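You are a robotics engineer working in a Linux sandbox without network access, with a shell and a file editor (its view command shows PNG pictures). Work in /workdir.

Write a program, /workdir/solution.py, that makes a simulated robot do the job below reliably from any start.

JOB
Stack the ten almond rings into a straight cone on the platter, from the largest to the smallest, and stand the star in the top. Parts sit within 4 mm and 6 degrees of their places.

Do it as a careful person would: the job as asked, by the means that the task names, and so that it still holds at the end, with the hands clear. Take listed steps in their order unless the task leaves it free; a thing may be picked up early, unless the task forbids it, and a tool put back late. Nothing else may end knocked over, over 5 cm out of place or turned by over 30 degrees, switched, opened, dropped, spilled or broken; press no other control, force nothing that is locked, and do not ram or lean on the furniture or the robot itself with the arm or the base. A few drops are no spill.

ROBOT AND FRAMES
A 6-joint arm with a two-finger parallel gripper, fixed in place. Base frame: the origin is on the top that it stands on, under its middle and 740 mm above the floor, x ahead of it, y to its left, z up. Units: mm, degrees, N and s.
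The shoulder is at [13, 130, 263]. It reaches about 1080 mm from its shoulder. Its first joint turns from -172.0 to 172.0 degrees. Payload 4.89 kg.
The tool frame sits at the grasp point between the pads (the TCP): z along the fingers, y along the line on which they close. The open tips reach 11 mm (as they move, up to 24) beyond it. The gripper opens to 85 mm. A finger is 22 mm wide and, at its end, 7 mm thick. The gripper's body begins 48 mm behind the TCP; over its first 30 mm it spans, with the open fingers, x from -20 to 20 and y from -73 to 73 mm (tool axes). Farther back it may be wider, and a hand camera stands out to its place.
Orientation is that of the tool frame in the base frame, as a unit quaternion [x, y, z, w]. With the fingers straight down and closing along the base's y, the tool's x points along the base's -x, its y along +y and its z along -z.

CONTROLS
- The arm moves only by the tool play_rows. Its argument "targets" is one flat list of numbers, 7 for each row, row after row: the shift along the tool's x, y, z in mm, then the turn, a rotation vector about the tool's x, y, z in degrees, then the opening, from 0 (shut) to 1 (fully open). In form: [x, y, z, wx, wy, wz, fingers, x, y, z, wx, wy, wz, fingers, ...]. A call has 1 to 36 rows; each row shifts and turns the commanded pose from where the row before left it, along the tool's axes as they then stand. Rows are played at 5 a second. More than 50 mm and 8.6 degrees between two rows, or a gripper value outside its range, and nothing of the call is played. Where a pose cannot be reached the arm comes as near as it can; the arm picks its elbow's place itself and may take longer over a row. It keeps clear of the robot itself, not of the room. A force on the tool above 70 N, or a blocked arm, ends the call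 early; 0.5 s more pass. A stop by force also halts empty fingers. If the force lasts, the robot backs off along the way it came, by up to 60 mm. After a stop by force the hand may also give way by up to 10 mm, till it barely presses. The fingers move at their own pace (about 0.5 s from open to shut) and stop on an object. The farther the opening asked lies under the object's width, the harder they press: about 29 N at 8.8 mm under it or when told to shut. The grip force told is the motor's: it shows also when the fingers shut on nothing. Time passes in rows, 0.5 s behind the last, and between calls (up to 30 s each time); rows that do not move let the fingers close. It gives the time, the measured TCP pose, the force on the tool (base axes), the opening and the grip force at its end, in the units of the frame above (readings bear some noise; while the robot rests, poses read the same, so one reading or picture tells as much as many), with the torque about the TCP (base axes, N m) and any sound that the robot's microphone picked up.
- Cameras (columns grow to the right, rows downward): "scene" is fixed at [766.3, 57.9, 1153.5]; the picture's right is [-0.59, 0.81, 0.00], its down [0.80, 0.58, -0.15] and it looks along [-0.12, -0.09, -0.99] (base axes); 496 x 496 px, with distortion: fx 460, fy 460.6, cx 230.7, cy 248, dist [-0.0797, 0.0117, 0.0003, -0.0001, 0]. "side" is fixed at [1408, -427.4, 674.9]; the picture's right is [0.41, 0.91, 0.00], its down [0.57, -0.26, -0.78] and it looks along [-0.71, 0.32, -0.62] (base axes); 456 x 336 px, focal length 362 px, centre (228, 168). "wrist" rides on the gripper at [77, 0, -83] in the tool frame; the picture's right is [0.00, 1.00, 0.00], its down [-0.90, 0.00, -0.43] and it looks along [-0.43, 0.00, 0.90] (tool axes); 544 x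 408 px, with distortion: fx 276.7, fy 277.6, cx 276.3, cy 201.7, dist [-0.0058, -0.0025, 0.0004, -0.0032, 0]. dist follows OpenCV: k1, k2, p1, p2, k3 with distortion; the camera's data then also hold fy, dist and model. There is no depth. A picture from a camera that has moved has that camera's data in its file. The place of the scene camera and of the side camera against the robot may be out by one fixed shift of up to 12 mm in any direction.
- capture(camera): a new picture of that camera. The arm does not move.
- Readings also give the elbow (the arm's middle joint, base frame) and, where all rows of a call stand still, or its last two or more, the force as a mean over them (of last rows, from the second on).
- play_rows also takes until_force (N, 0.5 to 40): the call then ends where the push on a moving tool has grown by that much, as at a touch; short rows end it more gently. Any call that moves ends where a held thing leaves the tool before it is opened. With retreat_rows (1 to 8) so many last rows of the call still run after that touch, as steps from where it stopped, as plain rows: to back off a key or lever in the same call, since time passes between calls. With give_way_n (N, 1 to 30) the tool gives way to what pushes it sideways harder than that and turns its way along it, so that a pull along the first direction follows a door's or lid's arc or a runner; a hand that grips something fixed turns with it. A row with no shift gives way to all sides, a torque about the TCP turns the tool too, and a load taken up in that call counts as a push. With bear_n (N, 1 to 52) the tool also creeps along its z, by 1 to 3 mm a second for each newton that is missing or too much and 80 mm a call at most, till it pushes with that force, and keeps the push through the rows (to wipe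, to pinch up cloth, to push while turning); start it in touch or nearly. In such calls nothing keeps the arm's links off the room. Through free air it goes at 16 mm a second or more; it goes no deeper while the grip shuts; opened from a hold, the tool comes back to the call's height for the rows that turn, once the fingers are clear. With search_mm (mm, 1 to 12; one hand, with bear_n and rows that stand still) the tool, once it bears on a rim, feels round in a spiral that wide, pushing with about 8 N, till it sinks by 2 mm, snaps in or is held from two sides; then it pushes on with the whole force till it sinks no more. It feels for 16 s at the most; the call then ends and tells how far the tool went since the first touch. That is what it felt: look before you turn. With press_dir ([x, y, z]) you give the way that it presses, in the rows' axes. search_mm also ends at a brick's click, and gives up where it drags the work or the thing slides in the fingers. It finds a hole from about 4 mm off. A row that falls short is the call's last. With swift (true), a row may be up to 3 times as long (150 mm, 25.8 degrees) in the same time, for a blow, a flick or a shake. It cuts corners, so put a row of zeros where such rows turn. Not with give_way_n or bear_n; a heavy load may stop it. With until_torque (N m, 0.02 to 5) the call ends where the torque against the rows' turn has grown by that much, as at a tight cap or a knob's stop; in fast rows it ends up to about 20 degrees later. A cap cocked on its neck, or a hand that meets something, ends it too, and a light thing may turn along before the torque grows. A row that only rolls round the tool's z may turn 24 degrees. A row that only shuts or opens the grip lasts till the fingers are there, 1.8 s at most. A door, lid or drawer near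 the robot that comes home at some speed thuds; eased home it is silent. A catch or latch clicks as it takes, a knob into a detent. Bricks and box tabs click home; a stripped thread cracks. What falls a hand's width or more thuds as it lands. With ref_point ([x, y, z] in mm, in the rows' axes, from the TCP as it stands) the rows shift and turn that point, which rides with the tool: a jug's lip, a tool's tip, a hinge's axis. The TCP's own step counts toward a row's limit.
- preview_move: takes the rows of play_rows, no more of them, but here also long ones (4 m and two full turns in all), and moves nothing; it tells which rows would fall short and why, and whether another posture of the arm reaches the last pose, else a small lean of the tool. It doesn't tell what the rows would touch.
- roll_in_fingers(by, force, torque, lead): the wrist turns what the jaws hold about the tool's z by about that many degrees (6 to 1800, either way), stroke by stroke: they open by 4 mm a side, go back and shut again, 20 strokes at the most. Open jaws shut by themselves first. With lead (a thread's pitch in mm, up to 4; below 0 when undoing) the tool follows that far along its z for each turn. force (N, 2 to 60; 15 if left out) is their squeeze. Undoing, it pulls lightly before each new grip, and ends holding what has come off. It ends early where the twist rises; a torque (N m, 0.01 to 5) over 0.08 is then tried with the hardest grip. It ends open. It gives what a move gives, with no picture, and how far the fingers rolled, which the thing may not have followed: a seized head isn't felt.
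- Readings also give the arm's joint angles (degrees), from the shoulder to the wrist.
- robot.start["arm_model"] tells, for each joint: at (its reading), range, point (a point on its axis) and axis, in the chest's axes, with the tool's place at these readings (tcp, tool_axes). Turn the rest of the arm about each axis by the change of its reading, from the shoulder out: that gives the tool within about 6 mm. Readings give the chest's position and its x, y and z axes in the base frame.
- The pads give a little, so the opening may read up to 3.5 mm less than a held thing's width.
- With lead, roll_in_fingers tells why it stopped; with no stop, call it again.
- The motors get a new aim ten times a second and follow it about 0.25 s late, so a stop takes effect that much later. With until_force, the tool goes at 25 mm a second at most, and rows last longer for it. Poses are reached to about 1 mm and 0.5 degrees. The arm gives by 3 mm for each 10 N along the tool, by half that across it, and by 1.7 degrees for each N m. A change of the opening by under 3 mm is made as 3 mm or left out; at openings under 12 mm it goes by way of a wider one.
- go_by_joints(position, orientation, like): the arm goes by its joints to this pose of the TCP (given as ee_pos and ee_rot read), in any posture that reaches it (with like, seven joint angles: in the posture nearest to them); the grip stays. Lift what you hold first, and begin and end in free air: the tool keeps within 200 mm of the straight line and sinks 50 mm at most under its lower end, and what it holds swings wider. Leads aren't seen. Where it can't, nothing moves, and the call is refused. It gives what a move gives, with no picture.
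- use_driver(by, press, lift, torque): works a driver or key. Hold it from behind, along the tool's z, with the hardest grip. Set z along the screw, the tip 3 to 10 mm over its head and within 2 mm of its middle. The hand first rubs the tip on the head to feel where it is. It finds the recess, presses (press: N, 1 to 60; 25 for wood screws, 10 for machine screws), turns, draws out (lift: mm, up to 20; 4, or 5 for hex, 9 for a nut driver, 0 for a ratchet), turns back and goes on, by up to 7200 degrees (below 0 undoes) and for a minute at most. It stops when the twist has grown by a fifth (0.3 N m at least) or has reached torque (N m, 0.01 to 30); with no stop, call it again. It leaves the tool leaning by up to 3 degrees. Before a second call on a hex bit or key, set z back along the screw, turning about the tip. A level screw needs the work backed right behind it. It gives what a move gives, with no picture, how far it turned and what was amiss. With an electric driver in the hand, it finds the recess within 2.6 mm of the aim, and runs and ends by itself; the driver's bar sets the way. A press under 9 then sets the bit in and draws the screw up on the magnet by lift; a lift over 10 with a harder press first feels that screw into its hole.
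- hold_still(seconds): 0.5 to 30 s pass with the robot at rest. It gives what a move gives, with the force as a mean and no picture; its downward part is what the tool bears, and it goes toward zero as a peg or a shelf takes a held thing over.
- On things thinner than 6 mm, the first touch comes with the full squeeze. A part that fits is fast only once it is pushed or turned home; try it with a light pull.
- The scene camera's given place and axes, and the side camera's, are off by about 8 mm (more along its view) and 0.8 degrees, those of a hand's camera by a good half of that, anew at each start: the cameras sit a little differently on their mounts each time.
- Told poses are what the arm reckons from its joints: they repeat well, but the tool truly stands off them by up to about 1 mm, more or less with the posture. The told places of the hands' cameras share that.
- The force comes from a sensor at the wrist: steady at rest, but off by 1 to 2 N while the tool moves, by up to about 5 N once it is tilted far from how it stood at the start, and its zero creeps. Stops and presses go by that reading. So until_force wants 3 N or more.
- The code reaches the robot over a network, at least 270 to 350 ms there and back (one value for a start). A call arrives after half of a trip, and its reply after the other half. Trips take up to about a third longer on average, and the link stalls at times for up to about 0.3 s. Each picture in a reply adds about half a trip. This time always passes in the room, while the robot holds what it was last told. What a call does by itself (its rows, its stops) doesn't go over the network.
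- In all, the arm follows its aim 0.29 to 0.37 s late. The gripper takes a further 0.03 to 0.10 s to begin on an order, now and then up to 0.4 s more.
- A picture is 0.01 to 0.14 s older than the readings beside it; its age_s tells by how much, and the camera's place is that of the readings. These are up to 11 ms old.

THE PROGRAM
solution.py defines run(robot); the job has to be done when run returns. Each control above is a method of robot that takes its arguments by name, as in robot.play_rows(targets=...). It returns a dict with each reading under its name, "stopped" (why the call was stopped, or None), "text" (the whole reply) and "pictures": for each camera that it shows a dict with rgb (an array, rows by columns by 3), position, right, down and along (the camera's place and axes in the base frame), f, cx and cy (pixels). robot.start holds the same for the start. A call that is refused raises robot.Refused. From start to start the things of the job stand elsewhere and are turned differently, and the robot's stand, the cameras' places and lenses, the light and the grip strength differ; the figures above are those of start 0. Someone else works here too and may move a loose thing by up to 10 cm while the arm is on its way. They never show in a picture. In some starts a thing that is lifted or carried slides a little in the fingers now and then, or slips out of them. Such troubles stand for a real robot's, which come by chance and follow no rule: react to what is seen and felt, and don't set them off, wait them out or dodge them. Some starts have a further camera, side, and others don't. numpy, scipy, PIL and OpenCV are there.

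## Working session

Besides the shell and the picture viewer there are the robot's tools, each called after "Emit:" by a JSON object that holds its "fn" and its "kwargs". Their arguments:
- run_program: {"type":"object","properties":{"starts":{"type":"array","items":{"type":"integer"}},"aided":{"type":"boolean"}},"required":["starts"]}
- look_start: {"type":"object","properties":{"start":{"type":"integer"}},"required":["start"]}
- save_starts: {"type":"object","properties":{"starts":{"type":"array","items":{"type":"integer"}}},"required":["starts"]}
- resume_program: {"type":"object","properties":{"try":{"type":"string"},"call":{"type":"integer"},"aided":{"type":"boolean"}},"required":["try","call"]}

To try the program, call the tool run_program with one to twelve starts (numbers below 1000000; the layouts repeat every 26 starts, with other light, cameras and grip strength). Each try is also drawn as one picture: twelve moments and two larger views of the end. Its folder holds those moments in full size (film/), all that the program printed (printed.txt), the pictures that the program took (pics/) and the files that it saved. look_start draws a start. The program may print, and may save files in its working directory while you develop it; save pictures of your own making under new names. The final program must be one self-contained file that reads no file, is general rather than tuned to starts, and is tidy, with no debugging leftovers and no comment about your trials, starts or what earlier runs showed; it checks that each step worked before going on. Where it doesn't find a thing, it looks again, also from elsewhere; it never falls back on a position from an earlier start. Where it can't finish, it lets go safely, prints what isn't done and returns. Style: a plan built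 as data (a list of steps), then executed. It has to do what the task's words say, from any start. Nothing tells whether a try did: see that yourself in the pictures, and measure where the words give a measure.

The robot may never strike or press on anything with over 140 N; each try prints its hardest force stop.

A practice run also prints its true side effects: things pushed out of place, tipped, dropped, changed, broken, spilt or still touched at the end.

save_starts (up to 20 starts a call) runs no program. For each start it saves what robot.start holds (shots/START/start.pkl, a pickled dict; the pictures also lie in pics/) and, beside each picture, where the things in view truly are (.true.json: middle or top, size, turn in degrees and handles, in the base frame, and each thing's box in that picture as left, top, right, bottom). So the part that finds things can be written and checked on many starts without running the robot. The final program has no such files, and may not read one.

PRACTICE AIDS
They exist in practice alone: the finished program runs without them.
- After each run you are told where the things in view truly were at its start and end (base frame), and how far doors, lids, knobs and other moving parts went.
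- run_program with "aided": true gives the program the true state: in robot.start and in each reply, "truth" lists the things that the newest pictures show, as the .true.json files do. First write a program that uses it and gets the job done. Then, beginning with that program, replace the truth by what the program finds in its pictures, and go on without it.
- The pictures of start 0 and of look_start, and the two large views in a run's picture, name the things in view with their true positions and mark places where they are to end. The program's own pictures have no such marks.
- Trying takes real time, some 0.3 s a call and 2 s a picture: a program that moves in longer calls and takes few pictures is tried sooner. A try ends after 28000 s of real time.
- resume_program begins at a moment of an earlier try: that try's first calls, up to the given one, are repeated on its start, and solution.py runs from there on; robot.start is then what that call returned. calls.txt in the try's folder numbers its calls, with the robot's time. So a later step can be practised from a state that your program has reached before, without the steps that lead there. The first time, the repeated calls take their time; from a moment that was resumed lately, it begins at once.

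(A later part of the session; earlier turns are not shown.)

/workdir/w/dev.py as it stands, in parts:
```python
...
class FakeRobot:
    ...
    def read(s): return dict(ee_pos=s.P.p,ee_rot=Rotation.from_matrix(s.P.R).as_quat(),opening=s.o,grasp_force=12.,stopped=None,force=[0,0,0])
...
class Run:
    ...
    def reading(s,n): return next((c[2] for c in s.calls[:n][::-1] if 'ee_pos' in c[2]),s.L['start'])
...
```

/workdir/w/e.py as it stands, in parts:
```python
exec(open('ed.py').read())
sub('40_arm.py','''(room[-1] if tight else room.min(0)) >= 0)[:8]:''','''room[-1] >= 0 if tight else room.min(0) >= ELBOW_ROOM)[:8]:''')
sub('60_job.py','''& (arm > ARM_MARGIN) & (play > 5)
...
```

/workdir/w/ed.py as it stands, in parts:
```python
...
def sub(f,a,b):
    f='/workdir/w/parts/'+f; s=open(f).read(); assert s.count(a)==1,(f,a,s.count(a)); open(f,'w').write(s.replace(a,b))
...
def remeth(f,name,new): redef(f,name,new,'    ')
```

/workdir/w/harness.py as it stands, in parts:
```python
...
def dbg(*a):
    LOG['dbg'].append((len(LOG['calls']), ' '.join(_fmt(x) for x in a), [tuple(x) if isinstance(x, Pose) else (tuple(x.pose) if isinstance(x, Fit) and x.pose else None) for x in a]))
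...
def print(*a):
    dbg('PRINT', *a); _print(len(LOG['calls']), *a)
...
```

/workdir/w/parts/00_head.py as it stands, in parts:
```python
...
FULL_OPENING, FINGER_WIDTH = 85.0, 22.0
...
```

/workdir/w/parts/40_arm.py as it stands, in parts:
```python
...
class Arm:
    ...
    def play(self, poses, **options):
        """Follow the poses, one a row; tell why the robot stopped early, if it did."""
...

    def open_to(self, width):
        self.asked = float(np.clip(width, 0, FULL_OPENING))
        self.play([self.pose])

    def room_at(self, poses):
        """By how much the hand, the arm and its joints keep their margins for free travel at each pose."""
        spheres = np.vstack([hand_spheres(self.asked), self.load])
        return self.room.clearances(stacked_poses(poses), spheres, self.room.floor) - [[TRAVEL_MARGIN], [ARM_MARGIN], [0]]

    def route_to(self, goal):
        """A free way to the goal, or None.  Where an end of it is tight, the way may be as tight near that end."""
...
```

```bash
cd /workdir/w && cat parts/60_job.py
```

```text
# ---------------------------------------------------------------- knowing the table

class Survey:
    """Finds the things on the table with the hand camera and keeps the room's map true."""

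    def __init__(self, arm):
        self.arm, self.room = arm, arm.room
        self.stacked = []
        self.homes = {}
        self.crust = 0.5

    def find_platter(self):
        places = [self.room.platter.p] if self.room.platter else []
        places += [SHOULDER * [1, 1, 0] + reach * heading(way) for reach, way in TABLE_PLACES]
        for (distance, slant), place in itertools.product(((600, 10), (480, 30)), places):
            with suppress(NoWay):
                platter = find_platter(self.arm.look(place, distance, slant, bearing(place - SHOULDER)), place, 450)
                if platter:
                    self.move_platter(platter)
                    return
        raise Trouble("the platter is not to be seen")

    def calibrate(self, sights, outline):
        """Find the hand camera's mounting error from views of the platter: (direction, distance, slant)."""
        platter = self.room.platter
        views = [self.arm.look(platter.p, distance, slant, bearing(platter.p - SHOULDER) + yaw)
                 for yaw, distance, slant in sights]
        mount, platter, misfits = calibrate(views, platter, outline)
        dbg("cal", mount, platter.p, misfits)  # DBG
        dbg("mount", Pose(mount, np.eye(3)), platter)  # DBG
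        if misfits.max() > 0.6:
            self.find_platter()
            raise Trouble("the views of the platter disagree")
        self.arm.mount, self.room.platter = mount, platter
        return views

    def find_card(self):
        for sights in CARD_SIGHTS:
            views = self.calibrate(sights, rim_outline)
            self.room.card = find_card(views, self.room.platter)
            if self.room.card:
                self.room.table = find_table(views, self.room.platter, self.room.card)
                self.room.floor = 32.0
                return
        raise Trouble("the card is not to be seen")

    def search_places(self):
        """Places round the platter to look at, first those to either side as seen from the card."""
        along = bearing(self.room.card.R[:, 0])
        return [self.room.platter.p + reach * heading(along + way) for reach, way in SEARCH_PLACES]

    def scan(self, place, distance):
        """Look at a place and note the loose parts round it."""
        view = self.arm.look(at_height(place, 0), distance, 10, bearing(place - SHOULDER))
        self.note_rings(view, place, 380.0)
        for red, _ in topper_blobs(view)[::-1]:
            collar = view.on_plane(red, COLLAR_RADIUS)[0]
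            if TOPPER not in self.stacked and apart(collar, place) < 380.0:
                self.room.parts[TOPPER] = Pose(at_height(collar, 0), np.eye(3))

    def note_rings(self, view, place, reach):
        loose = [diameter for diameter in DIAMETERS if diameter not in self.stacked]
        rings = flat_rings(view, place, reach, loose) if loose else {}
        for diameter, pose in reversed(rings.items()):
            for other in set(same_ring(diameter, pose, self.room.parts)) - set(self.stacked):
                del self.room.parts[other]
            self.room.parts[diameter] = pose
            self.homes.setdefault(diameter, pose.p)
            wall = view.project(pose.p + (diameter - WALL) / 2 * ROUND)
            self.crust = np.median(view.sample(view.crust, wall[view.sees(wall)]))

    def map_table(self):
        for place in self.search_places()[:2]:
            self.scan(place, 480.0)
        dbg("map", list(self.room.parts))  # DBG

    def whereabouts(self, part):
        """Places where a part may be: where it last was, wherever a search shows it, and on the cone."""
        places = self.search_places()
        if part in self.room.parts:
            places.insert(0, self.room.parts[part].p)
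            yield places[0]
        for place in places:
            self.room.parts.pop(part, None)
            with suppress(NoWay):
                self.scan(place, 400.0)
            if part in self.room.parts:
                yield self.room.parts[part].p
        yield at_height(self.room.platter.p, seat_height(part))

    def measure(self, part, thorough=False):
        """Find a loose part's pose; give the close views in which its whole outline shows."""
        for place in self.whereabouts(part):
            with suppress(NoWay):
                fit, views = self.sight_topper(place) if part == TOPPER else self.sight_ring(part, place, thorough)
                dbg("meas", part, fit)  # DBG
                if fit.support > SURE[part == TOPPER] and fit.seen > (0.5 if views else 0.1):
                    self.room.parts[part] = fit.pose
                    return views
        raise Trouble("it is not to be found")

    def sight_topper(self, place):
        views = self.arm.look_round(place + 22 * UP, 175, 30, (-70, 0, 70))
        return fit_topper(views, place + COLLAR_RADIUS * UP), views

    def sight_ring(self, diameter, place, thorough):
        """One view does for a ring that lies flat; in doubt it is looked at from all round."""
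        if apart(place, self.room.platter.p) < 50:
            with suppress(Trouble):
                if np.linalg.norm(self.check_ring(diameter)) < 8:
                    return Fit(self.room.parts[diameter], 1.0, 1.0), []
        views = [self.arm.look(place, 250, 15)]
        self.note_rings(views[0], place, 160.0)
        guess = self.room.parts.get(diameter, Pose(place, np.eye(3)))
        fit = fit_outline(views, ring_outline(diameter), guess, RING_SLACK, (6, 4, 2.5))
        if not thorough and fit.support > SURE[0] and fit.seen > 0.5:
            return fit, views
        views += self.arm.look_round(guess.p + 15 * UP, 280, 55, (-135, -45, 45, 135))
        self.room.parts.pop(diameter, None)
        askew = fit_askew_ring(views, diameter, guess.p, self.room, self.crust)
        fit = fit_outline(views, ring_outline(diameter), askew.pose, (4, 4, 4, 6, 6, 0), (4, 2.5))
        dbg("askew", askew, fit)  # DBG
        return (fit, views[:1]) if askew.seen > 0.8 and fit.support > SURE[0] else (askew, [])

    def track_platter(self, view):
        """Update the place of the platter, and of the cone on it; tell whether the view shows it."""
        fit = fit_outline([view], band_outline, self.room.platter, SHIFT_SLACK, (8, 4, 3))
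        dbg("plat", fit)  # DBG
        if fit.support < 0.5 or fit.support * fit.seen < 0.18:
            return False
        self.move_platter(fit.pose)
        return True

    def move_platter(self, pose):
        for part in self.stacked:
            self.room.parts[part] = shifted(self.room.parts[part], pose.p - self.room.platter.p)
        self.room.platter = pose

    def look_at_cone(self):
        """A view down the cone's axis, wherever the platter now stands."""
        for _ in range(3):
            before = self.room.platter.p
            view = self.arm.look(before, 277 + RING_HEIGHT * len(self.stacked) / 2, 0)
            if not self.track_platter(view):
                self.find_platter()
            elif apart(before, self.room.platter.p) < 5:
                return view
        raise Trouble("the platter could not be measured")

    def seat(self, part):
        """Where the part belongs: a ring over the platter's middle, the topper over the top ring's."""
        below = self.room.parts[DIAMETERS[-1]] if part == TOPPER else self.room.platter
        return at_height(below.p, seat_height(part))

    def check_ring(self, diameter):
        """Look at the top ring's hole; tell how far it is off the platter's middle."""
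        view = self.look_at_cone()
        guess = Pose(self.seat(diameter), np.eye(3))
        fit = fit_outline([view], ring_outline(diameter, hole_only=True), guess, SHIFT_SLACK, (8, 4, 2.5), tolerance=2.2)
        dbg("check", fit, round(apart(fit.pose.p, guess.p), 1))  # DBG
        if fit.support < 0.6:
            raise Trouble("the ring is not on the cone")
        axes = self.room.parts.get(diameter, guess).R
        self.room.parts[diameter] = Pose(fit.pose.p, swing(axes[:, 2], UP) @ axes)
        return fit.pose.p - guess.p

    def rings_astray(self):
        """The stacked rings whose grooves, seen from the sides and then once more, are off the platter's middle."""
        views, astray = [], [part for part in self.stacked if part != TOPPER]
        for turns in ((-115, 0, 115), (-140, -60, 60)):
            if astray:
                middle = self.room.platter.p + RING_HEIGHT * len(self.stacked) / 2 * UP
                views += self.arm.look_round(middle, 260, 65, turns)
                band = fit_outline(views, band_outline, self.room.platter, (10, 10, 2, 0, 0, 0), (8, 4, 3))
                if band.support < 0.4:
                    self.look_at_cone()
                    raise Trouble("the platter is not where it was")
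                fits = {ring: fit_outline(views, groove_outline(ring), Pose(self.seat(ring), np.eye(3)),
                                          (8, 8, 1.5, 0, 0, 0), (5, 4, 3, 2)) for ring in astray}
                dbg("cone", band, *fits.values())  # DBG
                astray = [ring for ring, fit in fits.items() if fit.support > 0.5 and apart(fit.pose.p, band.pose.p) > ASTRAY]
        return astray


# ---------------------------------------------------------------- taking and placing

Held = namedtuple("Held", "part pose grasp origin")


class Job:
    """The steps that move things."""

    def __init__(self, robot):
        self.room = Room()
        self.arm = Arm(robot, self.room)
        self.survey = Survey(self.arm)
        self.stacked = self.survey.stacked
        self.held = None
        self.in_doubt = False
        self.blocked, self.slipped = [], []

    def rise(self):
        pose = self.arm.pose
        self.arm.slide(Pose(at_height(pose.p, max(pose.p[2], CARD_HEIGHT + 135)), pose.R), 45.0)

    def staging(self, part, origin):
        """The shift from a part's seat to where it waits: beside the cone, on the side that it comes from."""
        way = unit((origin.p - self.room.platter.p) * [1, 1, 0])
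        return 48 * UP + (PLATTER_RADIUS + (COLLAR_RADIUS if part == TOPPER else part / 2)) * way

    def placings(self, held):
        """The hand's poses that seat a part held so; first those turned least, with the cone not behind the part."""
        hands = [compose(Pose(self.survey.seat(held.part), turn(UP, yaw)), inverse(held.pose)) for yaw in range(0, 360, 15)]
        aside = self.staging(held.part, held.origin)
        hand, arm, play = self.room.clearances(stacked_poses(hands), hand_spheres(held.grasp.opening), 0.0)
        free = ((hand > (-5 if held.part == TOPPER else -1.5)) & (arm > ARM_MARGIN) & (play > ELBOW_ROOM)
                & (self.arm.room_at([shifted(hand, aside) for hand in hands]).min(0) > ELBOW_ROOM))
        roll = arm_postures(stacked_poses([self.arm.pose] + hands))[1]
        behind = np.maximum(np.cross(stacked_poses(hands).R[..., 1], unit(aside * [1, 1, 0]))[:, 2], 0.2)
        return [hands[k] for k in np.argsort(abs(roll[1:] - roll[0]) + 0.5 * abs(roll[1:]) + 400 * behind) if free[k]]

    def ranked(self, grasps, part, pose):
        """The holds on a part at this pose that the arm reaches with room for the fingers, the best first."""
        hands = stacked_poses([compose(pose, grasp.hand) for grasp in grasps])
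        costs = np.array([grasp.cost for grasp in grasps])
        for opening in {grasp.opening for grasp in grasps}:
            which = np.array([grasp.opening == opening for grasp in grasps])
            rooms = [self.room.clearances(Pose(hands.p[which] + lift * way_out(part, pose), hands.R[which]),
                                          hand_spheres(opening), 0.0) for lift in (0, 8, 20, hover_height(part))]
            hand, arm, play = np.min(rooms, 0)
            tightness = (np.interp(hand, (0, 5), (10, 0)) + np.interp(arm, (0, ARM_MARGIN, 70), (41, 2, 0))
                         + np.interp(play, (0, 8), (4, 0)))
            costs[which] += np.where((hand > 1) & (arm > 1) & (play > 0), tightness, np.inf)
        roll = arm_postures(hands)[1]
        costs += 0.015 * abs(roll - arm_postures(stacked_poses([self.arm.pose]))[1]) + 0.01 * abs(roll)
        if part != TOPPER:
            outward = (hands.p - pose.p) * [1, 1, 0] / ((part - WALL) / 2)
            costs += 10 * np.clip(outward @ self.room.card.R[:, 1] + 0.2, 0, 1)
        for failed in self.blocked:
            alike = (np.linalg.norm(hands.p - failed.p, axis=1) < 35) & (abs(hands.R[..., 1] @ failed.R[:, 1]) > 0.85)
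            costs += 15 * alike
        return [grasps[k] for k in np.argsort(costs) if np.isfinite(costs[k])]

    def seating_grasps(self, part, pose):
        """The best few holds with which a part at this pose can be both taken and seated."""
        if apart(pose.p, self.room.platter.p) < PLATTER_RADIUS or part != TOPPER and tilt_of(pose) > 2 * LEVEL:
            return []
        grasps = self.ranked(collar_grasps(pose) if part == TOPPER else ring_grasps(part, SEATING_LEANS), part, pose)
        return list(itertools.islice((g for g in grasps if self.placings(Held(part, inverse(g.hand), g, pose))), 6))

    def pick(self, part, grasps, views):
        """Grip the part and lift it; the views that measured it are checked from just above it."""
        arm, pose = self.arm, self.room.parts[part]
        if not grasps:
            raise Trouble("there is no way to grip it")
        way, height = way_out(part, pose), hover_height(part)
        grasps = [grasp for grasp in grasps if grasp.opening == grasps[0].opening]
        arm.open_to(grasps[0].opening)
        grasp = grasps[arm.travel([shifted(compose(pose, g.hand), height * way) for g in grasps], tight=True)]
        if views:
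            view = arm.picture()
            outline, slack = (topper_outline, TOPPER_SLACK) if part == TOPPER else (ring_outline(part), RING_SLACK)
            fit = fit_outline(views + [view], outline, pose, slack, (4, 2.5, 2))
            here = fit_outline([view], outline, fit.pose, np.full(6, 0.01), (3,))
            dbg("hover", here, fit)  # DBG
            if here.support < 0.3:
                raise Trouble("it has been moved")
            pose = self.room.parts[part] = fit.pose
        hand = compose(pose, grasp.hand)
        if part != TOPPER:
            hand = Pose(hand.p, arm.pose.R)
        dbg("grasp", hand.p, round(angle_between(hand.R[:, 2], -UP)), grasp.width)  # DBG
        arm.slide(shifted(hand, (height - 12) * way))
        if arm.creep(hand) > 2.0:
            self.blocked.append(hand)
            raise Trouble("a finger came down on something")
        self.grip(part, grasp)
        self.held = Held(part, centred(compose(inverse(arm.pose), pose), part, grasp), grasp, pose)
        del self.room.parts[part]
        arm.load = placed(part_spheres(part), self.held.pose)
        arm.slide(shifted(arm.pose, 55 * way), 12.0)

    def grip(self, part, grasp):
        """Close the fingers, a little tighter or looser each time, till the squeeze is firm but gentle."""
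        wanted = SQUEEZE + FIRMER * (part in self.slipped)
        pinch, stiffness = (4.5, 2.5) if grasp.width == part else (2.3, 4.5)
        pinch += (wanted - SQUEEZE) / stiffness
        for attempt in range(6):
            self.arm.open_to(grasp.width - pinch)
            force = self.arm.reading["grasp_force"]
            dbg("grip", round(pinch, 1), self.arm.reading["opening"], force)  # DBG
            if abs(force - wanted) < SQUEEZE_SPAN or part == TOPPER and force > wanted:
                return
            self.arm.open_to(grasp.opening)
            pinch += np.clip((wanted - force) / stiffness, -2.0, 9.0 / stiffness) * 0.75 ** attempt
        raise Trouble("the fingers found nothing")

    def check_hold(self):
        """Take note if the held part has slid in the fingers; lay a ring down if it hangs from them."""
        part, hand = self.held.part, self.arm.pose
        if self.arm.reading["grasp_force"] < 2:
            raise Trouble("it is no longer in the fingers")
        expected = compose(hand, self.held.pose)
        fit = fit_in_hand(self.arm.picture(), part, self.held.grasp, hand, expected)
        dbg("inhand", expected, fit)  # DBG
        sure = fit.support > 0.5
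        if sure and np.linalg.norm((fit.pose.p - expected.p) * [1, 1, 0.6]) > 2.2:
            self.held = self.held._replace(pose=compose(inverse(hand), fit.pose))
        if part != TOPPER and (tilt_of(fit.pose) > LEVEL or not sure) and self.slipped.count(part) < 2:
            self.slipped.append(part)
            self.set_aside()
            raise Trouble("it has swung in the fingers")

    def seating(self):
        """The hand's poses that seat the held part; without any, the part is laid down."""
        hands = self.placings(self.held)
        if not hands:
            self.set_aside()
            raise Trouble("it cannot be seated as it is held")
        return hands

    def place(self, allowance):
        """Set the held part on the cone, aiming off by the allowance, which is given in the hand's axes."""
        arm, part = self.arm, self.held.part
        sunk = PEG_LENGTH if part == TOPPER else 0.0
        hands = self.seating()
        hand = hands[arm.travel([shifted(hand, self.staging(part, self.held.origin)) for hand in hands])]
        self.check_hold()
        axes = swing(hand.R @ self.held.pose.R[:, 2], UP) @ hand.R @ self.held.pose.R

        def seated():
            return compose(Pose(self.survey.seat(part) + hand.R @ allowance * [1, 1, 0], axes), inverse(self.held.pose))

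        arm.travel([raised(seated(), sunk + 28)], tight=True)
        if not self.survey.track_platter(arm.picture()):
            self.survey.look_at_cone()
            arm.travel([raised(seated(), sunk + 28)], tight=True)
        arm.slide(raised(seated(), max(8, sunk + 4)), 8.0)
        short = arm.creep(raised(seated(), -2.5)) - 2.5
        dbg("down", round(short, 1), arm.reading["force"], compose(arm.pose, self.held.pose))  # DBG
        if part == TOPPER and short > 8.5:
            arm.slide(raised(arm.pose, 40))
            self.set_aside()
            raise Trouble("the peg has not gone in")
        self.release()

    def release(self):
        arm = self.arm
        self.room.parts[self.held.part] = compose(arm.pose, self.held.pose)
        opening, self.held, arm.load = self.held.grasp.opening, None, np.zeros((0, 4))
        arm.open_to(opening)
        arm.slide(raised(arm.pose, 75), 15.0)

    def resting_places(self):
        """Poses on the sheets, where rings were, in which the held part can be laid down and taken again."""
        part, in_hand, grasp, origin = self.held
        axes = origin.R if part == TOPPER else swing(origin.R[:, 2], UP) @ origin.R
        spheres = placed(part_spheres(part), Pose(np.zeros(3), axes))
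        height = SHEET_TOP - (spheres[:, 2] - spheres[:, 3]).min() if part == TOPPER else RING_REST
        homes = [spot for _, spot in sorted(self.survey.homes.items(), reverse=True)]
        for spot, yaw in itertools.product(homes, (0, 60, -60, 120, -120, 180)):
            there = Pose(at_height(spot, height), turn(UP, yaw) @ axes)
            hand = compose(there, inverse(in_hand))
            load = np.vstack([hand_spheres(grasp.opening), self.arm.load])
            room = self.room.clearances(stacked_poses([hand, raised(hand, 60)]), load, -10.0)
            if (room.min(1) > [5, ARM_MARGIN, 3]).all() and self.seating_grasps(part, there):
                yield there

    def set_aside(self):
        """Lay the held part down on a free place, or else where it was taken from."""
        there = next(self.resting_places(), self.held.origin)
        hand = compose(there, inverse(self.held.pose))
        dbg("aside", there, hand)  # DBG
        self.arm.travel([raised(hand, 60)], tight=True)
        self.arm.slide(raised(hand, 25))
        self.arm.creep(raised(hand, -8))
        self.release()

    def move_aside(self, part, views):
        """Take a part with any hold, and lay it down on a free place."""
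        pose = self.room.parts[part]
        grasps = collar_grasps(pose) + fetching_grasps(pose) if part == TOPPER else ring_grasps(part, MOVING_LEANS)
        self.pick(part, self.ranked(grasps, part, pose), views)
        self.set_aside()

    def take(self, part):
        """Pick a part up with a hold that can seat it; one that lies awkwardly is first moved aside."""
        if self.held:
            self.set_aside()
        for _ in range(4):
            views = self.survey.measure(part, self.in_doubt)
            grasps = self.seating_grasps(part, self.room.parts[part])
            if not grasps:
                self.move_aside(part, views)
            if self.in_doubt:
                self.check_cone()
            elif grasps:
                self.pick(part, grasps, views)
                return
        raise Trouble("there is no good way to take it")

    def stack(self, diameter):
        """Put a ring on the cone, and set it again with the same hold till it lies in the middle."""
        self.take(diameter)
        _, _, grasp, origin = self.held
        allowance = np.zeros(3)
        for again in range(4):
            if again:
                self.pick(diameter, [grasp], [])
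                self.held = self.held._replace(origin=origin)
            self.place(allowance)
            axes = self.arm.pose.R
            miss = self.survey.check_ring(diameter)
            if np.linalg.norm(miss) < SEATED:
                self.stacked.append(diameter)
                return
            allowance -= miss @ axes * [0.5, 0.8, 0.5]
        raise Trouble("it will not stay in the middle")

    def crown(self, part):
        """Stand the topper in the top ring, and see that it is upright and all the way in."""
        self.take(part)
        self.place(np.zeros(3))
        fit, _ = self.survey.sight_topper(self.survey.seat(part))
        dbg("crown", Pose(self.survey.seat(part), np.eye(3)), fit)  # DBG
        if fit.support < SURE[1]:
            raise Trouble("the star is not on the cone")
        self.room.parts[part] = fit.pose
        miss = fit.pose.p + COLLAR_TOP * fit.pose.R[:, 2] - at_height(self.room.platter.p, seat_height(part) + COLLAR_TOP)
        if np.linalg.norm(miss) > ASTRAY or tilt_of(fit.pose) > LEVEL:
            raise Trouble("the star is not straight in the top")
        self.stacked.append(part)

    def check_cone(self):
        """See that no ring has been pushed off its place; if one has, take the cone down as far as that."""
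        astray = self.survey.rings_astray()
        if self.in_doubt and self.stacked and self.stacked[-1] != TOPPER:
            top = self.stacked.pop()
            if np.linalg.norm(self.survey.check_ring(top)) > ASTRAY:
                astray.append(top)
            self.stacked.append(top)
        if not astray:
            self.in_doubt = False
            return
        while astray[0] in self.stacked:
            part = self.stacked.pop()
            if part != TOPPER:
                self.survey.check_ring(part)
            self.move_aside(part, [])
        raise Trouble(f"the {astray[0]} mm ring had left its place")

    def recover(self):
        """After a trouble: note where a lost part fell, and lift the hand clear."""
        arm = self.arm
        self.in_doubt = bool(self.survey.homes)
        if self.held and arm.reading["grasp_force"] < 2:
            part, fallen = self.held.part, compose(arm.pose, self.held.pose)
            dbg("lost", part, fallen)  # DBG
            self.slipped.append(part)
            self.room.parts[part] = Pose(at_height(fallen.p, RING_REST), np.eye(3))
            self.held, arm.load = None, np.zeros((0, 4))
        with suppress(Trouble):
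            arm.slide(raised(arm.pose, max(25, 110 - arm.pose.p[2])), 15.0)

    def retire(self):
        """Lay down whatever is still held, and take the hand well clear."""
        if self.held:
            self.set_aside()
        if self.room.card:
            self.arm.look(self.room.platter.p, 480, 0)


# ---------------------------------------------------------------- the plan

Step = namedtuple("Step", "text action arguments part", defaults=((), None))


def make_plan(job):
    plan = [
        Step("lift the hand above the table", job.rise),
        Step("find the platter", job.survey.find_platter),
        Step("find the card and the table", job.survey.find_card),
        Step("calibrate the hand camera", job.survey.calibrate, (CLOSE_SIGHTS, band_outline)),
        Step("find the loose parts", job.survey.map_table),
    ]
    for part in DIAMETERS + [TOPPER]:
        if part == TOPPER:
            plan.append(Step("stand the star in the top", job.crown, (part,), part))
        else:
            plan.append(Step(f"stack the {part} mm ring", job.stack, (part,), part))
        if part in CONE_CHECKS:
            plan.append(Step("check that the cone is straight", job.check_cone))
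    return plan + [Step("take the hand clear", job.retire)]


def run(robot):
    job = Job(robot)
    plan = make_plan(job)
    number, failures = 0, [0] * len(plan)
    while number < len(plan) and failures[number] < ATTEMPTS:
        step = plan[number]
        try:
            step.action(*step.arguments)
            number += 1
        except (Trouble, robot.Refused) as trouble:
            print(f"{step.text}: {trouble}")
            failures[number] += 1
            job.recover()
            number = min([number] + [k for k, other in enumerate(plan) if other.part and other.part not in job.stacked])
    if number == len(plan):
        print("The cone is stacked and the star stands in its top.")
        return
    with suppress(Trouble, robot.Refused):
        job.retire()
    print("Not done: " + "; ".join(step.text for step in plan[number:]))
```

```bash
cd /workdir/w && cat harness.py ed.py sh.py && ls ../runs | tail -20 && ls -d ../runs/*start82 && grep -n -B3 -A12 "22.8" ../runs/*start82/dbg.txt | head -80
```

```text
import pickle as _pickle, traceback as _tb, time as _time
LOG = {'calls': [], 'dbg': []}
def _fmt(a):
    if isinstance(a, Fit): return '<%s s%.2f v%.2f>' % (_fmt(a.pose), a.support, a.seen)
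    if isinstance(a, Pose): return '%s t%.1f' % (_fmt(a.p), angle_between(a.R[:, 2], UP))
    if isinstance(a, (np.ndarray, list)) and len(a) and not isinstance(a[0], str) and 'topper' not in list(map(str, a)): return '[' + ' '.join('%.1f' % x if abs(x) >= 1 else '%.2f' % x for x in a) + ']'
    return str(a)
def dbg(*a):
    LOG['dbg'].append((len(LOG['calls']), ' '.join(_fmt(x) for x in a), [tuple(x) if isinstance(x, Pose) else (tuple(x.pose) if isinstance(x, Fit) and x.pose else None) for x in a]))
_print = print
def print(*a):
    dbg('PRINT', *a); _print(len(LOG['calls']), *a)
class _Spy:
    def __init__(s, robot): s._r = robot; s.start = robot.start; s.Refused = robot.Refused
    def __getattr__(s, name):
        def call(**k):
            r = getattr(s._r, name)(**k)
            LOG['calls'].append((name, k, {x: y for x, y in r.items() if x != 'pictures'}))
            return r
        return call
_run = run
def run(robot):
    LOG['start'] = {x: y for x, y in robot.start.items() if x != 'pictures'}
    try:
        (globals().get('dev_run') or _run)(_Spy(robot))
    except Exception:
        print(_tb.format_exc()[-900:])
    finally:
        _pickle.dump(LOG, open('log.pkl', 'wb'))
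        open('dbg.txt', 'w').write('\n'.join('%d %s' % d[:2] for d in LOG['dbg']) + '\n')
import re
def sub(f,a,b):
    f='/workdir/w/parts/'+f; s=open(f).read(); assert s.count(a)==1,(f,a,s.count(a)); open(f,'w').write(s.replace(a,b))
def redef(f,name,new,indent=''):
    """replace the def/class of that name (up to the next thing at the same indent)"""
    f='/workdir/w/parts/'+f; s=open(f).read()
    m=re.search(r'^%s(def|class) %s\b.*?\n(?=\n+(?: {0,%d}\S)|\Z)'%(indent,name,len(indent)),s,re.S|re.M); assert m,name
    end=m.end()
    if not new:
        while end<len(s) and s[end]=='\n': end+=1
    open(f,'w').write(s[:m.start()]+new.lstrip('\n')+s[end:])
def remeth(f,name,new): redef(f,name,new,'    ')
exec(open('/workdir/w/ana.py').read().split('def moves')[0])
import re
for d in sorted(sum([glob.glob('/workdir/runs/%s*'%a) for a in sys.argv[1:]],[])):
    r=Run(d); print('==',d[-12:],'leant' if any('leant' in c[2].get('text','') for c in r.calls) else '')
    for n,s,P in r.L['dbg']:
        if s.startswith('PRINT') or s.startswith('aside'): print(n,s[:110])
        if s.startswith('askew'):
            D=int([m for m in r.dbg('meas') if m[0]>=n][0][1].split()[1]); t=r.true(n,'alm',D); print(n,'  ',D,s,'TRUE',t['centre'],t['tilt'])
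018_start95
020_start109
020_start220
020_start90
021_start142
022_start220
022_start76
022_start87
022_start90
023_start78
023_start80
023_start81
023_start85
024_start100
024_start101
024_start104
024_start98
025_start103
025_start82
025_start84
../runs/025_start82
76-157 check <[403.1 -372.0 27.5] t0.0 s1.00 v1.00> 0.9
77-159 grasp [418.5 -428.5 47.4] 0 15.0
78-161 low [-0.22 0.08 -0.72] [0.20 -0.10 1.3] None
79:162 grip 2.3 22.8 1.9
80-164 grip 4.3 13.3 7.8
81-166 grip 5.2 13.3 10.8
82-167 aside [564.4 -166.4 10.5] t0.0 [579.4 -222.1 29.7] t179.6
83-170 low [0.68 -0.84 8.2] [0.20 -0.50 0.60] row's line, as far along as the tool got
84-172 low [0.28 -0.54 8.0] [0.70 -0.20 0.40] row's line, as far along as the tool got
85-176 plat <[403.1 -372.9 0.07] t0.0 s1.00 v0.88>
86-176 check <[405.2 -368.8 14.5] t0.0 s1.00 v1.00> 4.5
87-178 grasp [405.0 -432.3 34.4] 0 15.0
88-180 low [0.09 -0.08 -0.12] [0.10 -0.10 0.50] None
89-181 grip 2.3 14.3 5.2
90-183 grip 4.0 14.0 9.9
91-184 aside [390.2 -567.9 10.5] t0.0 [390.0 -630.6 30.5] t179.8
```

```bash
cd /workdir/w && python3 - <<'E'
import pickle
L=pickle.load(open('/workdir/runs/025_start82/log.pkl','rb'))
for k in range(159,167):
    n,a,r=L['calls'][k]
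    print(k,n,round(a['targets'][-1]*85,1) if 'targets' in a else '',r['t'],r['ee_pos'],r['force'],r['opening'],r['grasp_force'])
print(L['calls'][161][2]['text'])
E
```

```text
159 play_rows 27.0 309.0 [418.7, -428.8, 82.6] [-0.3, 0.3, 0.3] 27.3 0.0
160 play_rows 27.0 313.5 [418.3, -428.4, 46.7] [0.2, -0.1, 1.3] 27.3 0.1
161 play_rows 12.7 315.7 [418.3, -428.5, 46.7] [0.0, 0.0, 1.0] 22.8 1.9
162 play_rows 27.0 317.0 [418.3, -428.5, 46.6] [0.0, -0.1, 1.1] 27.3 0.2
163 play_rows 10.7 318.4 [418.3, -428.5, 46.6] [0.0, -0.1, 0.7] 13.3 7.8
164 play_rows 27.0 319.7 [418.3, -428.5, 46.6] [-0.2, -0.4, 0.8] 27.6 0.0
165 play_rows 9.8 321.6 [418.3, -428.4, 46.7] [-0.3, -0.4, 0.5] 13.3 10.8
166 play_rows 9.8 323.6 [418.2, -428.4, 102.0] [-0.5, 0.0, -1.2] 13.3 10.9
t: 315.7
ee_pos: [418.3, -428.5, 46.7]
ee_rot: [-0.136, 0.991, -0.001, -0.003]
force: [0.0, 0.0, 1.0]
mean force: [-0.06, -0.1, 1.2]
moment: [-0.02, 0.04, -0.01]
opening: 22.8
grasp_force: 1.9
joint angles: [-63.9, 33.0, 0.0, 114.4, 147.5, 90.3, -79.4]
elbow: [168.1, -205.1, 618.8]
joints allow a turn about the tool's z of: [250.0, -90.0]
chest position: [0.1, -0.0, 263.1]
chest axes: [[1.0, 0.0, 0.0], [0.0, 1.0, 0.0], [0.0, 0.0, 1.0]]
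```

```bash
cd /workdir/w && python3 - <<'E'
import glob,re
sup=[];g=[]
for d in sorted(glob.glob('/workdir/runs/0[12]*')):
    try: L=open(d+'/dbg.txt').read().split('\n')
    except: continue
    for l in L:
        m=re.match(r'(\d+) check <.* s([\d.]+) v([\d.]+)> ([\d.]+)',l)
        if m: sup.append((float(m[2]),float(m[3]),float(m[4]),d[-12:],m[1]))
        m=re.match(r'(\d+) grip ([\d.-]+) ([\d.]+) ([\d.-]+)',l)
        if m and float(m[4])<2.5: g.append((d[-12:],m[1],m[2],m[3],m[4]))
sup.sort()
print(len(sup))
for s in sup[:45]: print(s)
print(len(g))
for x in g: print(x)
E
```

```text
505
(0.32, 1.0, 4.3, '024_start100', '318')
(0.39, 1.0, 2.9, '/024_start98', '144')
(0.44, 1.0, 1.9, '/012_start54', '323')
(0.47, 1.0, 1.3, '/012_start54', '344')
(0.49, 1.0, 1.4, '/012_start54', '296')
(0.5, 1.0, 2.6, '024_start104', '169')
(0.53, 1.0, 3.0, '/010_start52', '277')
(0.54, 1.0, 3.5, '/025_start82', '557')
(0.54, 1.0, 3.5, '/025_start82', '560')
(0.56, 1.0, 3.4, '/025_start82', '496')
(0.56, 1.0, 3.4, '/025_start82', '499')
(0.56, 1.0, 3.6, '/025_start82', '811')
(0.56, 1.0, 3.7, '/025_start82', '755')
(0.57, 1.0, 0.7, '/025_start82', '698')
(0.57, 1.0, 2.1, '/025_start82', '442')
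(0.57, 1.0, 3.7, '/025_start82', '752')
(0.58, 1.0, 0.7, '/025_start82', '695')
(0.58, 1.0, 2.1, '/025_start82', '439')
(0.58, 1.0, 2.7, '/025_start82', '614')
(0.58, 1.0, 2.7, '/025_start82', '617')
(0.6, 1.0, 2.1, '/025_start82', '272')
(0.6, 1.0, 2.4, '/025_start82', '362')
(0.61, 1.0, 3.6, '/025_start82', '675')
(0.62, 1.0, 2.0, '/010_start52', '249')
(0.64, 1.0, 3.7, '/010_start52', '231')
(0.66, 1.0, 0.4, '/025_start82', '345')
(0.67, 1.0, 3.1, '/010_start52', '216')
(0.67, 1.0, 3.2, '/010_start52', '201')
(0.68, 1.0, 0.4, '/025_start82', '293')
(0.68, 1.0, 3.2, '/010_start52', '186')
(0.7, 1.0, 1.0, '/017_start70', '249')
(0.73, 1.0, 1.5, '/012_start54', '120')
(0.73, 1.0, 1.7, '/010_start52', '102')
(0.74, 1.0, 2.3, '/010_start52', '153')
(0.76, 1.0, 1.7, '/010_start52', '168')
(0.76, 1.0, 2.4, '/010_start52', '138')
(0.76, 1.0, 5.7, '/014_start58', '88')
(0.82, 1.0, 4.2, '025_start103', '119')
(0.86, 1.0, 4.2, '025_start103', '133')
(0.89, 1.0, 1.1, '/012_start54', '256')
(0.9, 1.0, 0.8, '/012_start54', '276')
(0.91, 1.0, 0.6, '/012_start54', '207')
(0.92, 1.0, 0.7, '/014_start55', '229')
(0.92, 1.0, 1.4, '/012_start53', '240')
(0.93, 1.0, 0.7, '/012_start54', '138')
52
('/010_start52', '257', '1.5', '70.4', '0.0')
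('/010_start52', '259', '3.3', '69.7', '0.6')
('/014_start57', '215', '4.5', '59.7', '2.3')
('/014_start62', '195', '4.5', '58.0', '0.1')
('/017_start67', '188', '4.5', '68.0', '1.0')
('/017_start67', '232', '4.5', '50.9', '0.4')
('/017_start68', '82', '2.3', '13.7', '2.4')
('/017_start69', '37', '2.3', '14.0', '1.6')
('/017_start69', '224', '4.5', '68.8', '1.1')
('/018_start95', '220', '4.5', '68.4', '1.4')
('/018_start95', '240', '4.5', '68.0', '0.9')
('022_start220', '254', '4.5', '48.3', '1.1')
('/022_start87', '192', '4.5', '68.1', '0.0')
('/022_start90', '198', '2.3', '12.8', '0.0')
('/022_start90', '200', '4.3', '10.4', '0.2')
('/022_start90', '202', '6.3', '9.1', '0.0')
('/022_start90', '204', '8.3', '6.4', '0.0')
('/022_start90', '206', '10.3', '5.1', '0.0')
('/022_start90', '208', '12.3', '2.4', '0.3')
('/022_start90', '243', '2.3', '12.5', '0.2')
('/022_start90', '245', '4.3', '10.4', '0.0')
('/022_start90', '247', '6.3', '9.1', '0.0')
('/022_start90', '249', '8.3', '6.4', '0.0')
('/022_start90', '251', '10.3', '4.5', '0.1')
('/022_start90', '253', '12.3', '3.2', '0.1')
('/022_start90', '271', '2.3', '13.1', '0.1')
('/022_start90', '273', '4.3', '11.2', '0.1')
('/022_start90', '275', '6.3', '8.0', '0.1')
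('/022_start90', '277', '8.3', '6.1', '0.1')
('/022_start90', '279', '10.3', '4.5', '0.2')
('/022_start90', '281', '12.3', '2.9', '0.1')
('/023_start78', '517', '4.5', '69.2', '2.2')
('/023_start85', '297', '4.5', '68.8', '2.3')
('/024_start98', '315', '4.5', '68.3', '2.1')
('025_start103', '263', '2.3', '12.2', '0.1')
('025_start103', '265', '4.3', '10.5', '0.0')
('025_start103', '267', '5.8', '8.8', '0.0')
('025_start103', '269', '6.9', '8.0', '0.0')
('025_start103', '271', '7.8', '8.0', '0.1')
('025_start103', '273', '8.4', '5.9', '0.1')
('/025_start82', '162', '2.3', '22.8', '1.9')
('/025_start82', '406', '2.3', '13.3', '0.2')
('/025_start82', '514', '2.3', '13.3', '0.8')
('/025_start82', '542', '2.3', '13.6', '2.1')
('/025_start82', '680', '2.3', '13.3', '1.2')
('/025_start84', '37', '2.3', '13.9', '2.3')
('/025_start84', '104', '2.3', '12.2', '0.1')
('/025_start84', '106', '4.3', '10.5', '0.0')
('/025_start84', '108', '5.8', '8.5', '0.1')
('/025_start84', '110', '6.9', '7.1', '0.0')
('/025_start84', '112', '7.8', '6.5', '0.1')
('/025_start84', '114', '8.4', '7.1', '0.0')
```

```bash
cd /workdir/w && cp -r parts parts_v6 && python3 - <<'E'
exec(open('ed.py').read())
remeth('40_arm.py','open_to','''
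    def open_to(self, width):
        """Move the fingers, and wait till they are there or on something."""
        self.asked = float(np.clip(width, 0, FULL_OPENING))
        for _ in range(3):
            self.play([self.pose])
            left = self.reading["opening"] - self.asked
            if left > -5 and (left < 5 or self.reading["grasp_force"] > 5):
                break
''')
sub('60_job.py','''            self.arm.open_to(grasp.opening)
            pinch +=''','''            self.arm.open_to(grasp.opening)
            if force < 1 and attempt > 1:
                break
            pinch +=''')
E
./build.sh
```

```text
1645 solution.py
```

Emit:
{"fn": "run_program", "kwargs": {"starts": [90,105,106,107,108,110], "aided": true}}

```text
start 90: the program ran to its end; ended at 896 s after 412 calls; force stops 0; side effects: none; picture: runs/026_start90/film.png
truly, at the start (base frame, mm): red rimmed platter middle [599.0, -3.0, 7.0], turned 45.0 degrees; almond ring middle [336.0, -230.0, 10.0], turned 45.0 degrees; almond ring middle [845.0, 266.0, 10.0], turned 78.0 degrees; almond ring middle [834.0, 45.0, 10.0], turned 115.0 degrees; almond ring middle [440.0, -112.0, 10.0], turned 156.0 degrees; almond ring middle [723.0, 167.0, 10.0], turned -171.0 degrees; almond ring middle [548.0, -193.0, 10.0], turned -47.0 degrees; almond ring middle [925.0, 146.0, 10.0], turned -97.0 degrees; almond ring middle [412.0, -431.0, 10.0], turned 53.0 degrees; almond ring middle [336.0, -230.0, 10.0], turned -19.0 degrees; almond ring middle [845.0, 266.0, 10.0], turned 14.0 degrees; star topper middle [1105.0, 190.0, 19.0], turned 155.0 degrees; leaflet middle [500.0, 267.0, 133.0], turned 41.0 degrees; sweet bun middle [95.0, 459.0, 286.0]; chocolate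 cookie middle [90.0, 435.0, 119.0], turned 39.0 degrees; cherry cookie middle [149.0, 503.0, 119.0], turned 57.0 degrees
truly, at the end (base frame, mm): red rimmed platter middle [599.0, -3.0, 7.0], turned 45.0 degrees; almond ring middle [598.0, -2.0, 14.0], turned 59.0 degrees; almond ring middle [600.0, -3.0, 27.0], turned 63.0 degrees; almond ring middle [599.0, -4.0, 40.0], turned 115.0 degrees; almond ring middle [600.0, -4.0, 53.0], turned 140.0 degrees; almond ring middle [598.0, -2.0, 66.0], turned 175.0 degrees; almond ring middle [599.0, -3.0, 79.0], turned -153.0 degrees; almond ring middle [598.0, -3.0, 92.0], turned -111.0 degrees; almond ring middle [600.0, -4.0, 105.0], turned 97.0 degrees; almond ring middle [600.0, -4.0, 118.0], turned 26.0 degrees; almond ring middle [600.0, -4.0, 131.0], turned 116.0 degrees; star topper middle [600.0, -4.0, 159.0], turned 136.0 degrees; leaflet middle [500.0, 267.0, 133.0], turned 41.0 degrees; lined cookie sheet middle [438.0, -233.0, 7.0], turned 45.0 degrees
211 stack the 72 mm ring: it is not to be found
243 stack the 72 mm ring: it is not to be found
412 The cone is stacked and the star stands in its top.

start 105: the program ran to its end; ended at 813 s after 413 calls; force stops 0; side effects: none; picture: runs/026_start105/film.png
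truly, at the start (base frame, mm): red rimmed platter middle [647.0, -32.0, 7.0], turned 135.0 degrees; almond ring middle [866.0, -301.0, 10.0], turned 135.0 degrees; almond ring middle [377.0, 189.0, 10.0], turned 172.0 degrees; almond ring middle [615.0, 184.0, 10.0], turned -50.0 degrees; almond ring middle [768.0, -170.0, 10.0], turned 22.0 degrees; almond ring middle [504.0, 77.0, 10.0], turned 55.0 degrees; almond ring middle [918.0, -28.0, 10.0], turned -8.0 degrees; almond ring middle [490.0, 278.0, 10.0], turned -3.0 degrees; almond ring middle [1078.0, -201.0, 10.0], turned 126.0 degrees; almond ring middle [866.0, -301.0, 10.0], turned 71.0 degrees; almond ring middle [377.0, 189.0, 10.0], turned 108.0 degrees; star topper middle [383.0, 413.0, 13.0], turned -143.0 degrees; lined cookie sheet middle [481.0, 191.0, 7.0], turned 135.0 degrees
truly, at the end (base frame, mm): red rimmed platter middle [647.0, -32.0, 7.0], turned 135.0 degrees; almond ring middle [647.0, -31.0, 14.0], turned 148.0 degrees; almond ring middle [648.0, -31.0, 27.0], turned -158.0 degrees; almond ring middle [647.0, -31.0, 40.0], turned -80.0 degrees; almond ring middle [647.0, -31.0, 53.0], turned -39.0 degrees; almond ring middle [647.0, -32.0, 66.0], turned 25.0 degrees; almond ring middle [647.0, -31.0, 79.0], turned 22.0 degrees; almond ring middle [646.0, -31.0, 92.0], turned -104.0 degrees; almond ring middle [648.0, -32.0, 105.0], turned 135.0 degrees; almond ring middle [647.0, -31.0, 118.0], turned 86.0 degrees; almond ring middle [647.0, -31.0, 131.0], turned 138.0 degrees; star topper middle [646.0, -30.0, 159.0], turned -48.0 degrees; leaflet middle [438.0, -187.0, 133.0], turned 134.0 degrees
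105 stack the 112 mm ring: the fingers found nothing
203 stack the 82 mm ring: stopped in row 11: the held thing left the tool; the commanded pose is now the measured one
235 stack the 82 mm ring: stopped in row 5: the held thing left the tool; the commanded pose is now the measured one
413 The cone is stacked and the star stands in its top.

start 106: the program ran to its end; ended at 570 s after 293 calls; force stops 0; side effects: none; picture: runs/026_start106/film.png
truly, at the start (base frame, mm): red rimmed platter middle [544.0, 2.0, 7.0], turned 135.0 degrees; almond ring middle [733.0, -290.0, 10.0], turned 134.0 degrees; almond ring middle [258.0, 223.0, 10.0], turned 169.0 degrees; almond ring middle [479.0, 217.0, 10.0], turned -154.0 degrees; almond ring middle [673.0, -129.0, 10.0], turned -69.0 degrees; almond ring middle [360.0, 103.0, 10.0], turned -80.0 degrees; almond ring middle [788.0, -41.0, 10.0], turned 38.0 degrees; almond ring middle [376.0, 306.0, 10.0], turned -6.0 degrees; almond ring middle [871.0, -128.0, 10.0], turned 34.0 degrees; almond ring middle [733.0, -290.0, 10.0], turned 70.0 degrees; almond ring middle [258.0, 223.0, 10.0], turned 105.0 degrees; star topper middle [281.0, 447.0, 13.0], turned -137.0 degrees; lined cookie sheet middle [362.0, 220.0, 7.0], turned 132.0 degrees
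truly, at the end (base frame, mm): red rimmed platter middle [544.0, 2.0, 7.0], turned 135.0 degrees; almond ring middle [544.0, 3.0, 14.0], turned 149.0 degrees; almond ring middle [544.0, 3.0, 27.0], turned -160.0 degrees; almond ring middle [544.0, 2.0, 40.0], turned -169.0 degrees; almond ring middle [545.0, 2.0, 53.0], turned -68.0 degrees; almond ring middle [543.0, 1.0, 66.0], turned -126.0 degrees; almond ring middle [545.0, 2.0, 79.0], turned 37.0 degrees; almond ring middle [544.0, 3.0, 92.0], turned -51.0 degrees; almond ring middle [544.0, 2.0, 105.0], turned 2.0 degrees; almond ring middle [545.0, 3.0, 118.0], turned 40.0 degrees; almond ring middle [544.0, 3.0, 131.0], turned 105.0 degrees; star topper middle [544.0, 3.0, 159.0], turned -178.0 degrees; leaflet middle [350.0, -187.0, 133.0], turned 135.0 degrees; lined cookie sheet middle [362.0, 220.0, 7.0], turned 132.0 degrees
293 The cone is stacked and the star stands in its top.

start 107: the program ran to its end; ended at 577 s after 318 calls; force stops 0; side effects: none; picture: runs/026_start107/film.png
truly, at the start (base frame, mm): red rimmed platter middle [526.0, -8.0, 7.0], turned 40.0 degrees; almond ring middle [760.0, -265.0, 10.0], turned 135.0 degrees; almond ring middle [257.0, 209.0, 10.0], turned 175.0 degrees; almond ring middle [477.0, 227.0, 10.0], turned -148.0 degrees; almond ring middle [642.0, -161.0, 10.0], turned -114.0 degrees; almond ring middle [370.0, 101.0, 10.0], turned -74.0 degrees; almond ring middle [795.0, -61.0, 10.0], turned 170.0 degrees; almond ring middle [365.0, 304.0, 10.0], turned 0.0 degrees; almond ring middle [943.0, -99.0, 9.0], turned 104.0 degrees; almond ring middle [760.0, -265.0, 10.0], turned 71.0 degrees; almond ring middle [257.0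, 209.0, 10.0], turned 111.0 degrees; star topper middle [390.0, 453.0, 33.0], turned -45.0 degrees; lined cookie sheet middle [360.0, 217.0, 7.0], turned 138.0 degrees
truly, at the end (base frame, mm): red rimmed platter middle [526.0, -8.0, 7.0], turned 40.0 degrees; almond ring middle [526.0, -8.0, 14.0], turned 150.0 degrees; almond ring middle [527.0, -8.0, 27.0], turned -154.0 degrees; almond ring middle [526.0, -8.0, 40.0], turned -178.0 degrees; almond ring middle [526.0, -8.0, 53.0], turned -100.0 degrees; almond ring middle [527.0, -8.0, 66.0], turned -119.0 degrees; almond ring middle [526.0, -8.0, 79.0], turned -176.0 degrees; almond ring middle [527.0, -8.0, 92.0], turned -45.0 degrees; almond ring middle [526.0, -8.0, 105.0], turned 89.0 degrees; almond ring middle [526.0, -8.0, 118.0], turned 28.0 degrees; almond ring middle [526.0, -8.0, 131.0], turned 112.0 degrees; star topper middle [526.0, -7.0, 159.0], turned -106.0 degrees; leaflet middle [384.0, -222.0, 133.0], turned 136.0 degrees; lined cookie sheet middle [360.0, 217.0, 7.0], turned 138.0 degrees
318 The cone is stacked and the star stands in its top.

start 108: the program ran to its end; ended at 544 s after 294 calls; force stops 0; side effects: none; picture: runs/026_start108/film.png
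truly, at the start (base frame, mm): red rimmed platter middle [402.0, -374.0, 7.0], turned 2.0 degrees; almond ring middle [400.0, -725.0, 10.0], turned 90.0 degrees; almond ring middle [391.0, -29.0, 10.0], turned 132.0 degrees; almond ring middle [564.0, -167.0, 10.0], turned 169.0 degrees; almond ring middle [390.0, -568.0, 10.0], turned -159.0 degrees; almond ring middle [400.0, -186.0, 10.0], turned -117.0 degrees; almond ring middle [605.0, -589.0, 10.0], turned 105.0 degrees; almond ring middle [535.0, -34.0, 10.0], turned -43.0 degrees; almond ring middle [550.0, -817.0, 9.0], turned 41.0 degrees; almond ring middle [536.0, -695.0, 10.0], turned -177.0 degrees; almond ring middle [391.0, -29.0, 10.0], turned 68.0 degrees; star topper middle [587.0, 58.0, 37.0], turned -150.0 degrees; lined cookie sheet middle [472.0, -95.0, 7.0], turned 95.0 degrees; leaflet middle [164.0, -356.0, 133.0], turned 87.0 degrees
truly, at the end (base frame, mm): red rimmed platter middle [402.0, -374.0, 7.0], turned 2.0 degrees; almond ring middle [403.0, -374.0, 14.0], turned 105.0 degrees; almond ring middle [403.0, -374.0, 27.0], turned 162.0 degrees; almond ring middle [403.0, -373.0, 40.0], turned 139.0 degrees; almond ring middle [403.0, -375.0, 53.0], turned -158.0 degrees; almond ring middle [402.0, -374.0, 66.0], turned -147.0 degrees; almond ring middle [402.0, -374.0, 79.0], turned 135.0 degrees; almond ring middle [403.0, -373.0, 92.0], turned -103.0 degrees; almond ring middle [403.0, -374.0, 105.0], turned 44.0 degrees; almond ring middle [403.0, -374.0, 118.0], turned -176.0 degrees; almond ring middle [402.0, -374.0, 131.0], turned 128.0 degrees; star topper middle [403.0, -374.0, 159.0], turned 150.0 degrees; leaflet middle [164.0, -356.0, 133.0], turned 87.0 degrees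; lined cookie sheet middle [472.0, -95.0, 7.0], turned 95.0 degrees
294 The cone is stacked and the star stands in its top.

start 110: the program ran to its end; ended at 542 s after 291 calls; force stops 0; side effects: none; picture: runs/026_start110/film.png
truly, at the start (base frame, mm): red rimmed platter middle [506.0, -32.0, 7.0], turned 135.0 degrees; almond ring middle [732.0, -290.0, 10.0], turned 133.0 degrees; almond ring middle [212.0, 168.0, 10.0], turned 171.0 degrees; almond ring middle [433.0, 169.0, 10.0], turned -152.0 degrees; almond ring middle [617.0, -183.0, 10.0], turned -116.0 degrees; almond ring middle [333.0, 27.0, 10.0], turned 131.0 degrees; almond ring middle [753.0, -42.0, 10.0], turned -70.0 degrees; almond ring middle [327.0, 255.0, 10.0], turned -4.0 degrees; almond ring middle [925.0, -221.0, 10.0], turned 157.0 degrees; almond ring middle [732.0, -290.0, 10.0], turned 69.0 degrees; almond ring middle [212.0, 168.0, 10.0], turned 107.0 degrees; star topper middle [259.0, 421.0, 13.0], turned -125.0 degrees; lined cookie sheet middle [316.0, 168.0, 7.0], turned 134.0 degrees
truly, at the end (base frame, mm): red rimmed platter middle [506.0, -32.0, 7.0], turned 135.0 degrees; almond ring middle [505.0, -31.0, 14.0], turned 148.0 degrees; almond ring middle [506.0, -32.0, 27.0], turned 65.0 degrees; almond ring middle [505.0, -32.0, 40.0], turned 178.0 degrees; almond ring middle [506.0, -31.0, 53.0], turned -101.0 degrees; almond ring middle [506.0, -32.0, 66.0], turned 131.0 degrees; almond ring middle [506.0, -32.0, 79.0], turned -100.0 degrees; almond ring middle [505.0, -32.0, 92.0], turned -49.0 degrees; almond ring middle [505.0, -31.0, 105.0], turned 162.0 degrees; almond ring middle [505.0, -31.0, 118.0], turned 84.0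 degrees; almond ring middle [506.0, -31.0, 131.0], turned 121.0 degrees; star topper middle [506.0, -31.0, 159.0], turned 148.0 degrees; leaflet middle [315.0, -223.0, 133.0], turned 135.0 degrees; lined cookie sheet middle [316.0, 168.0, 7.0], turned 134.0 degrees
291 The cone is stacked and the star stands in its top.
```

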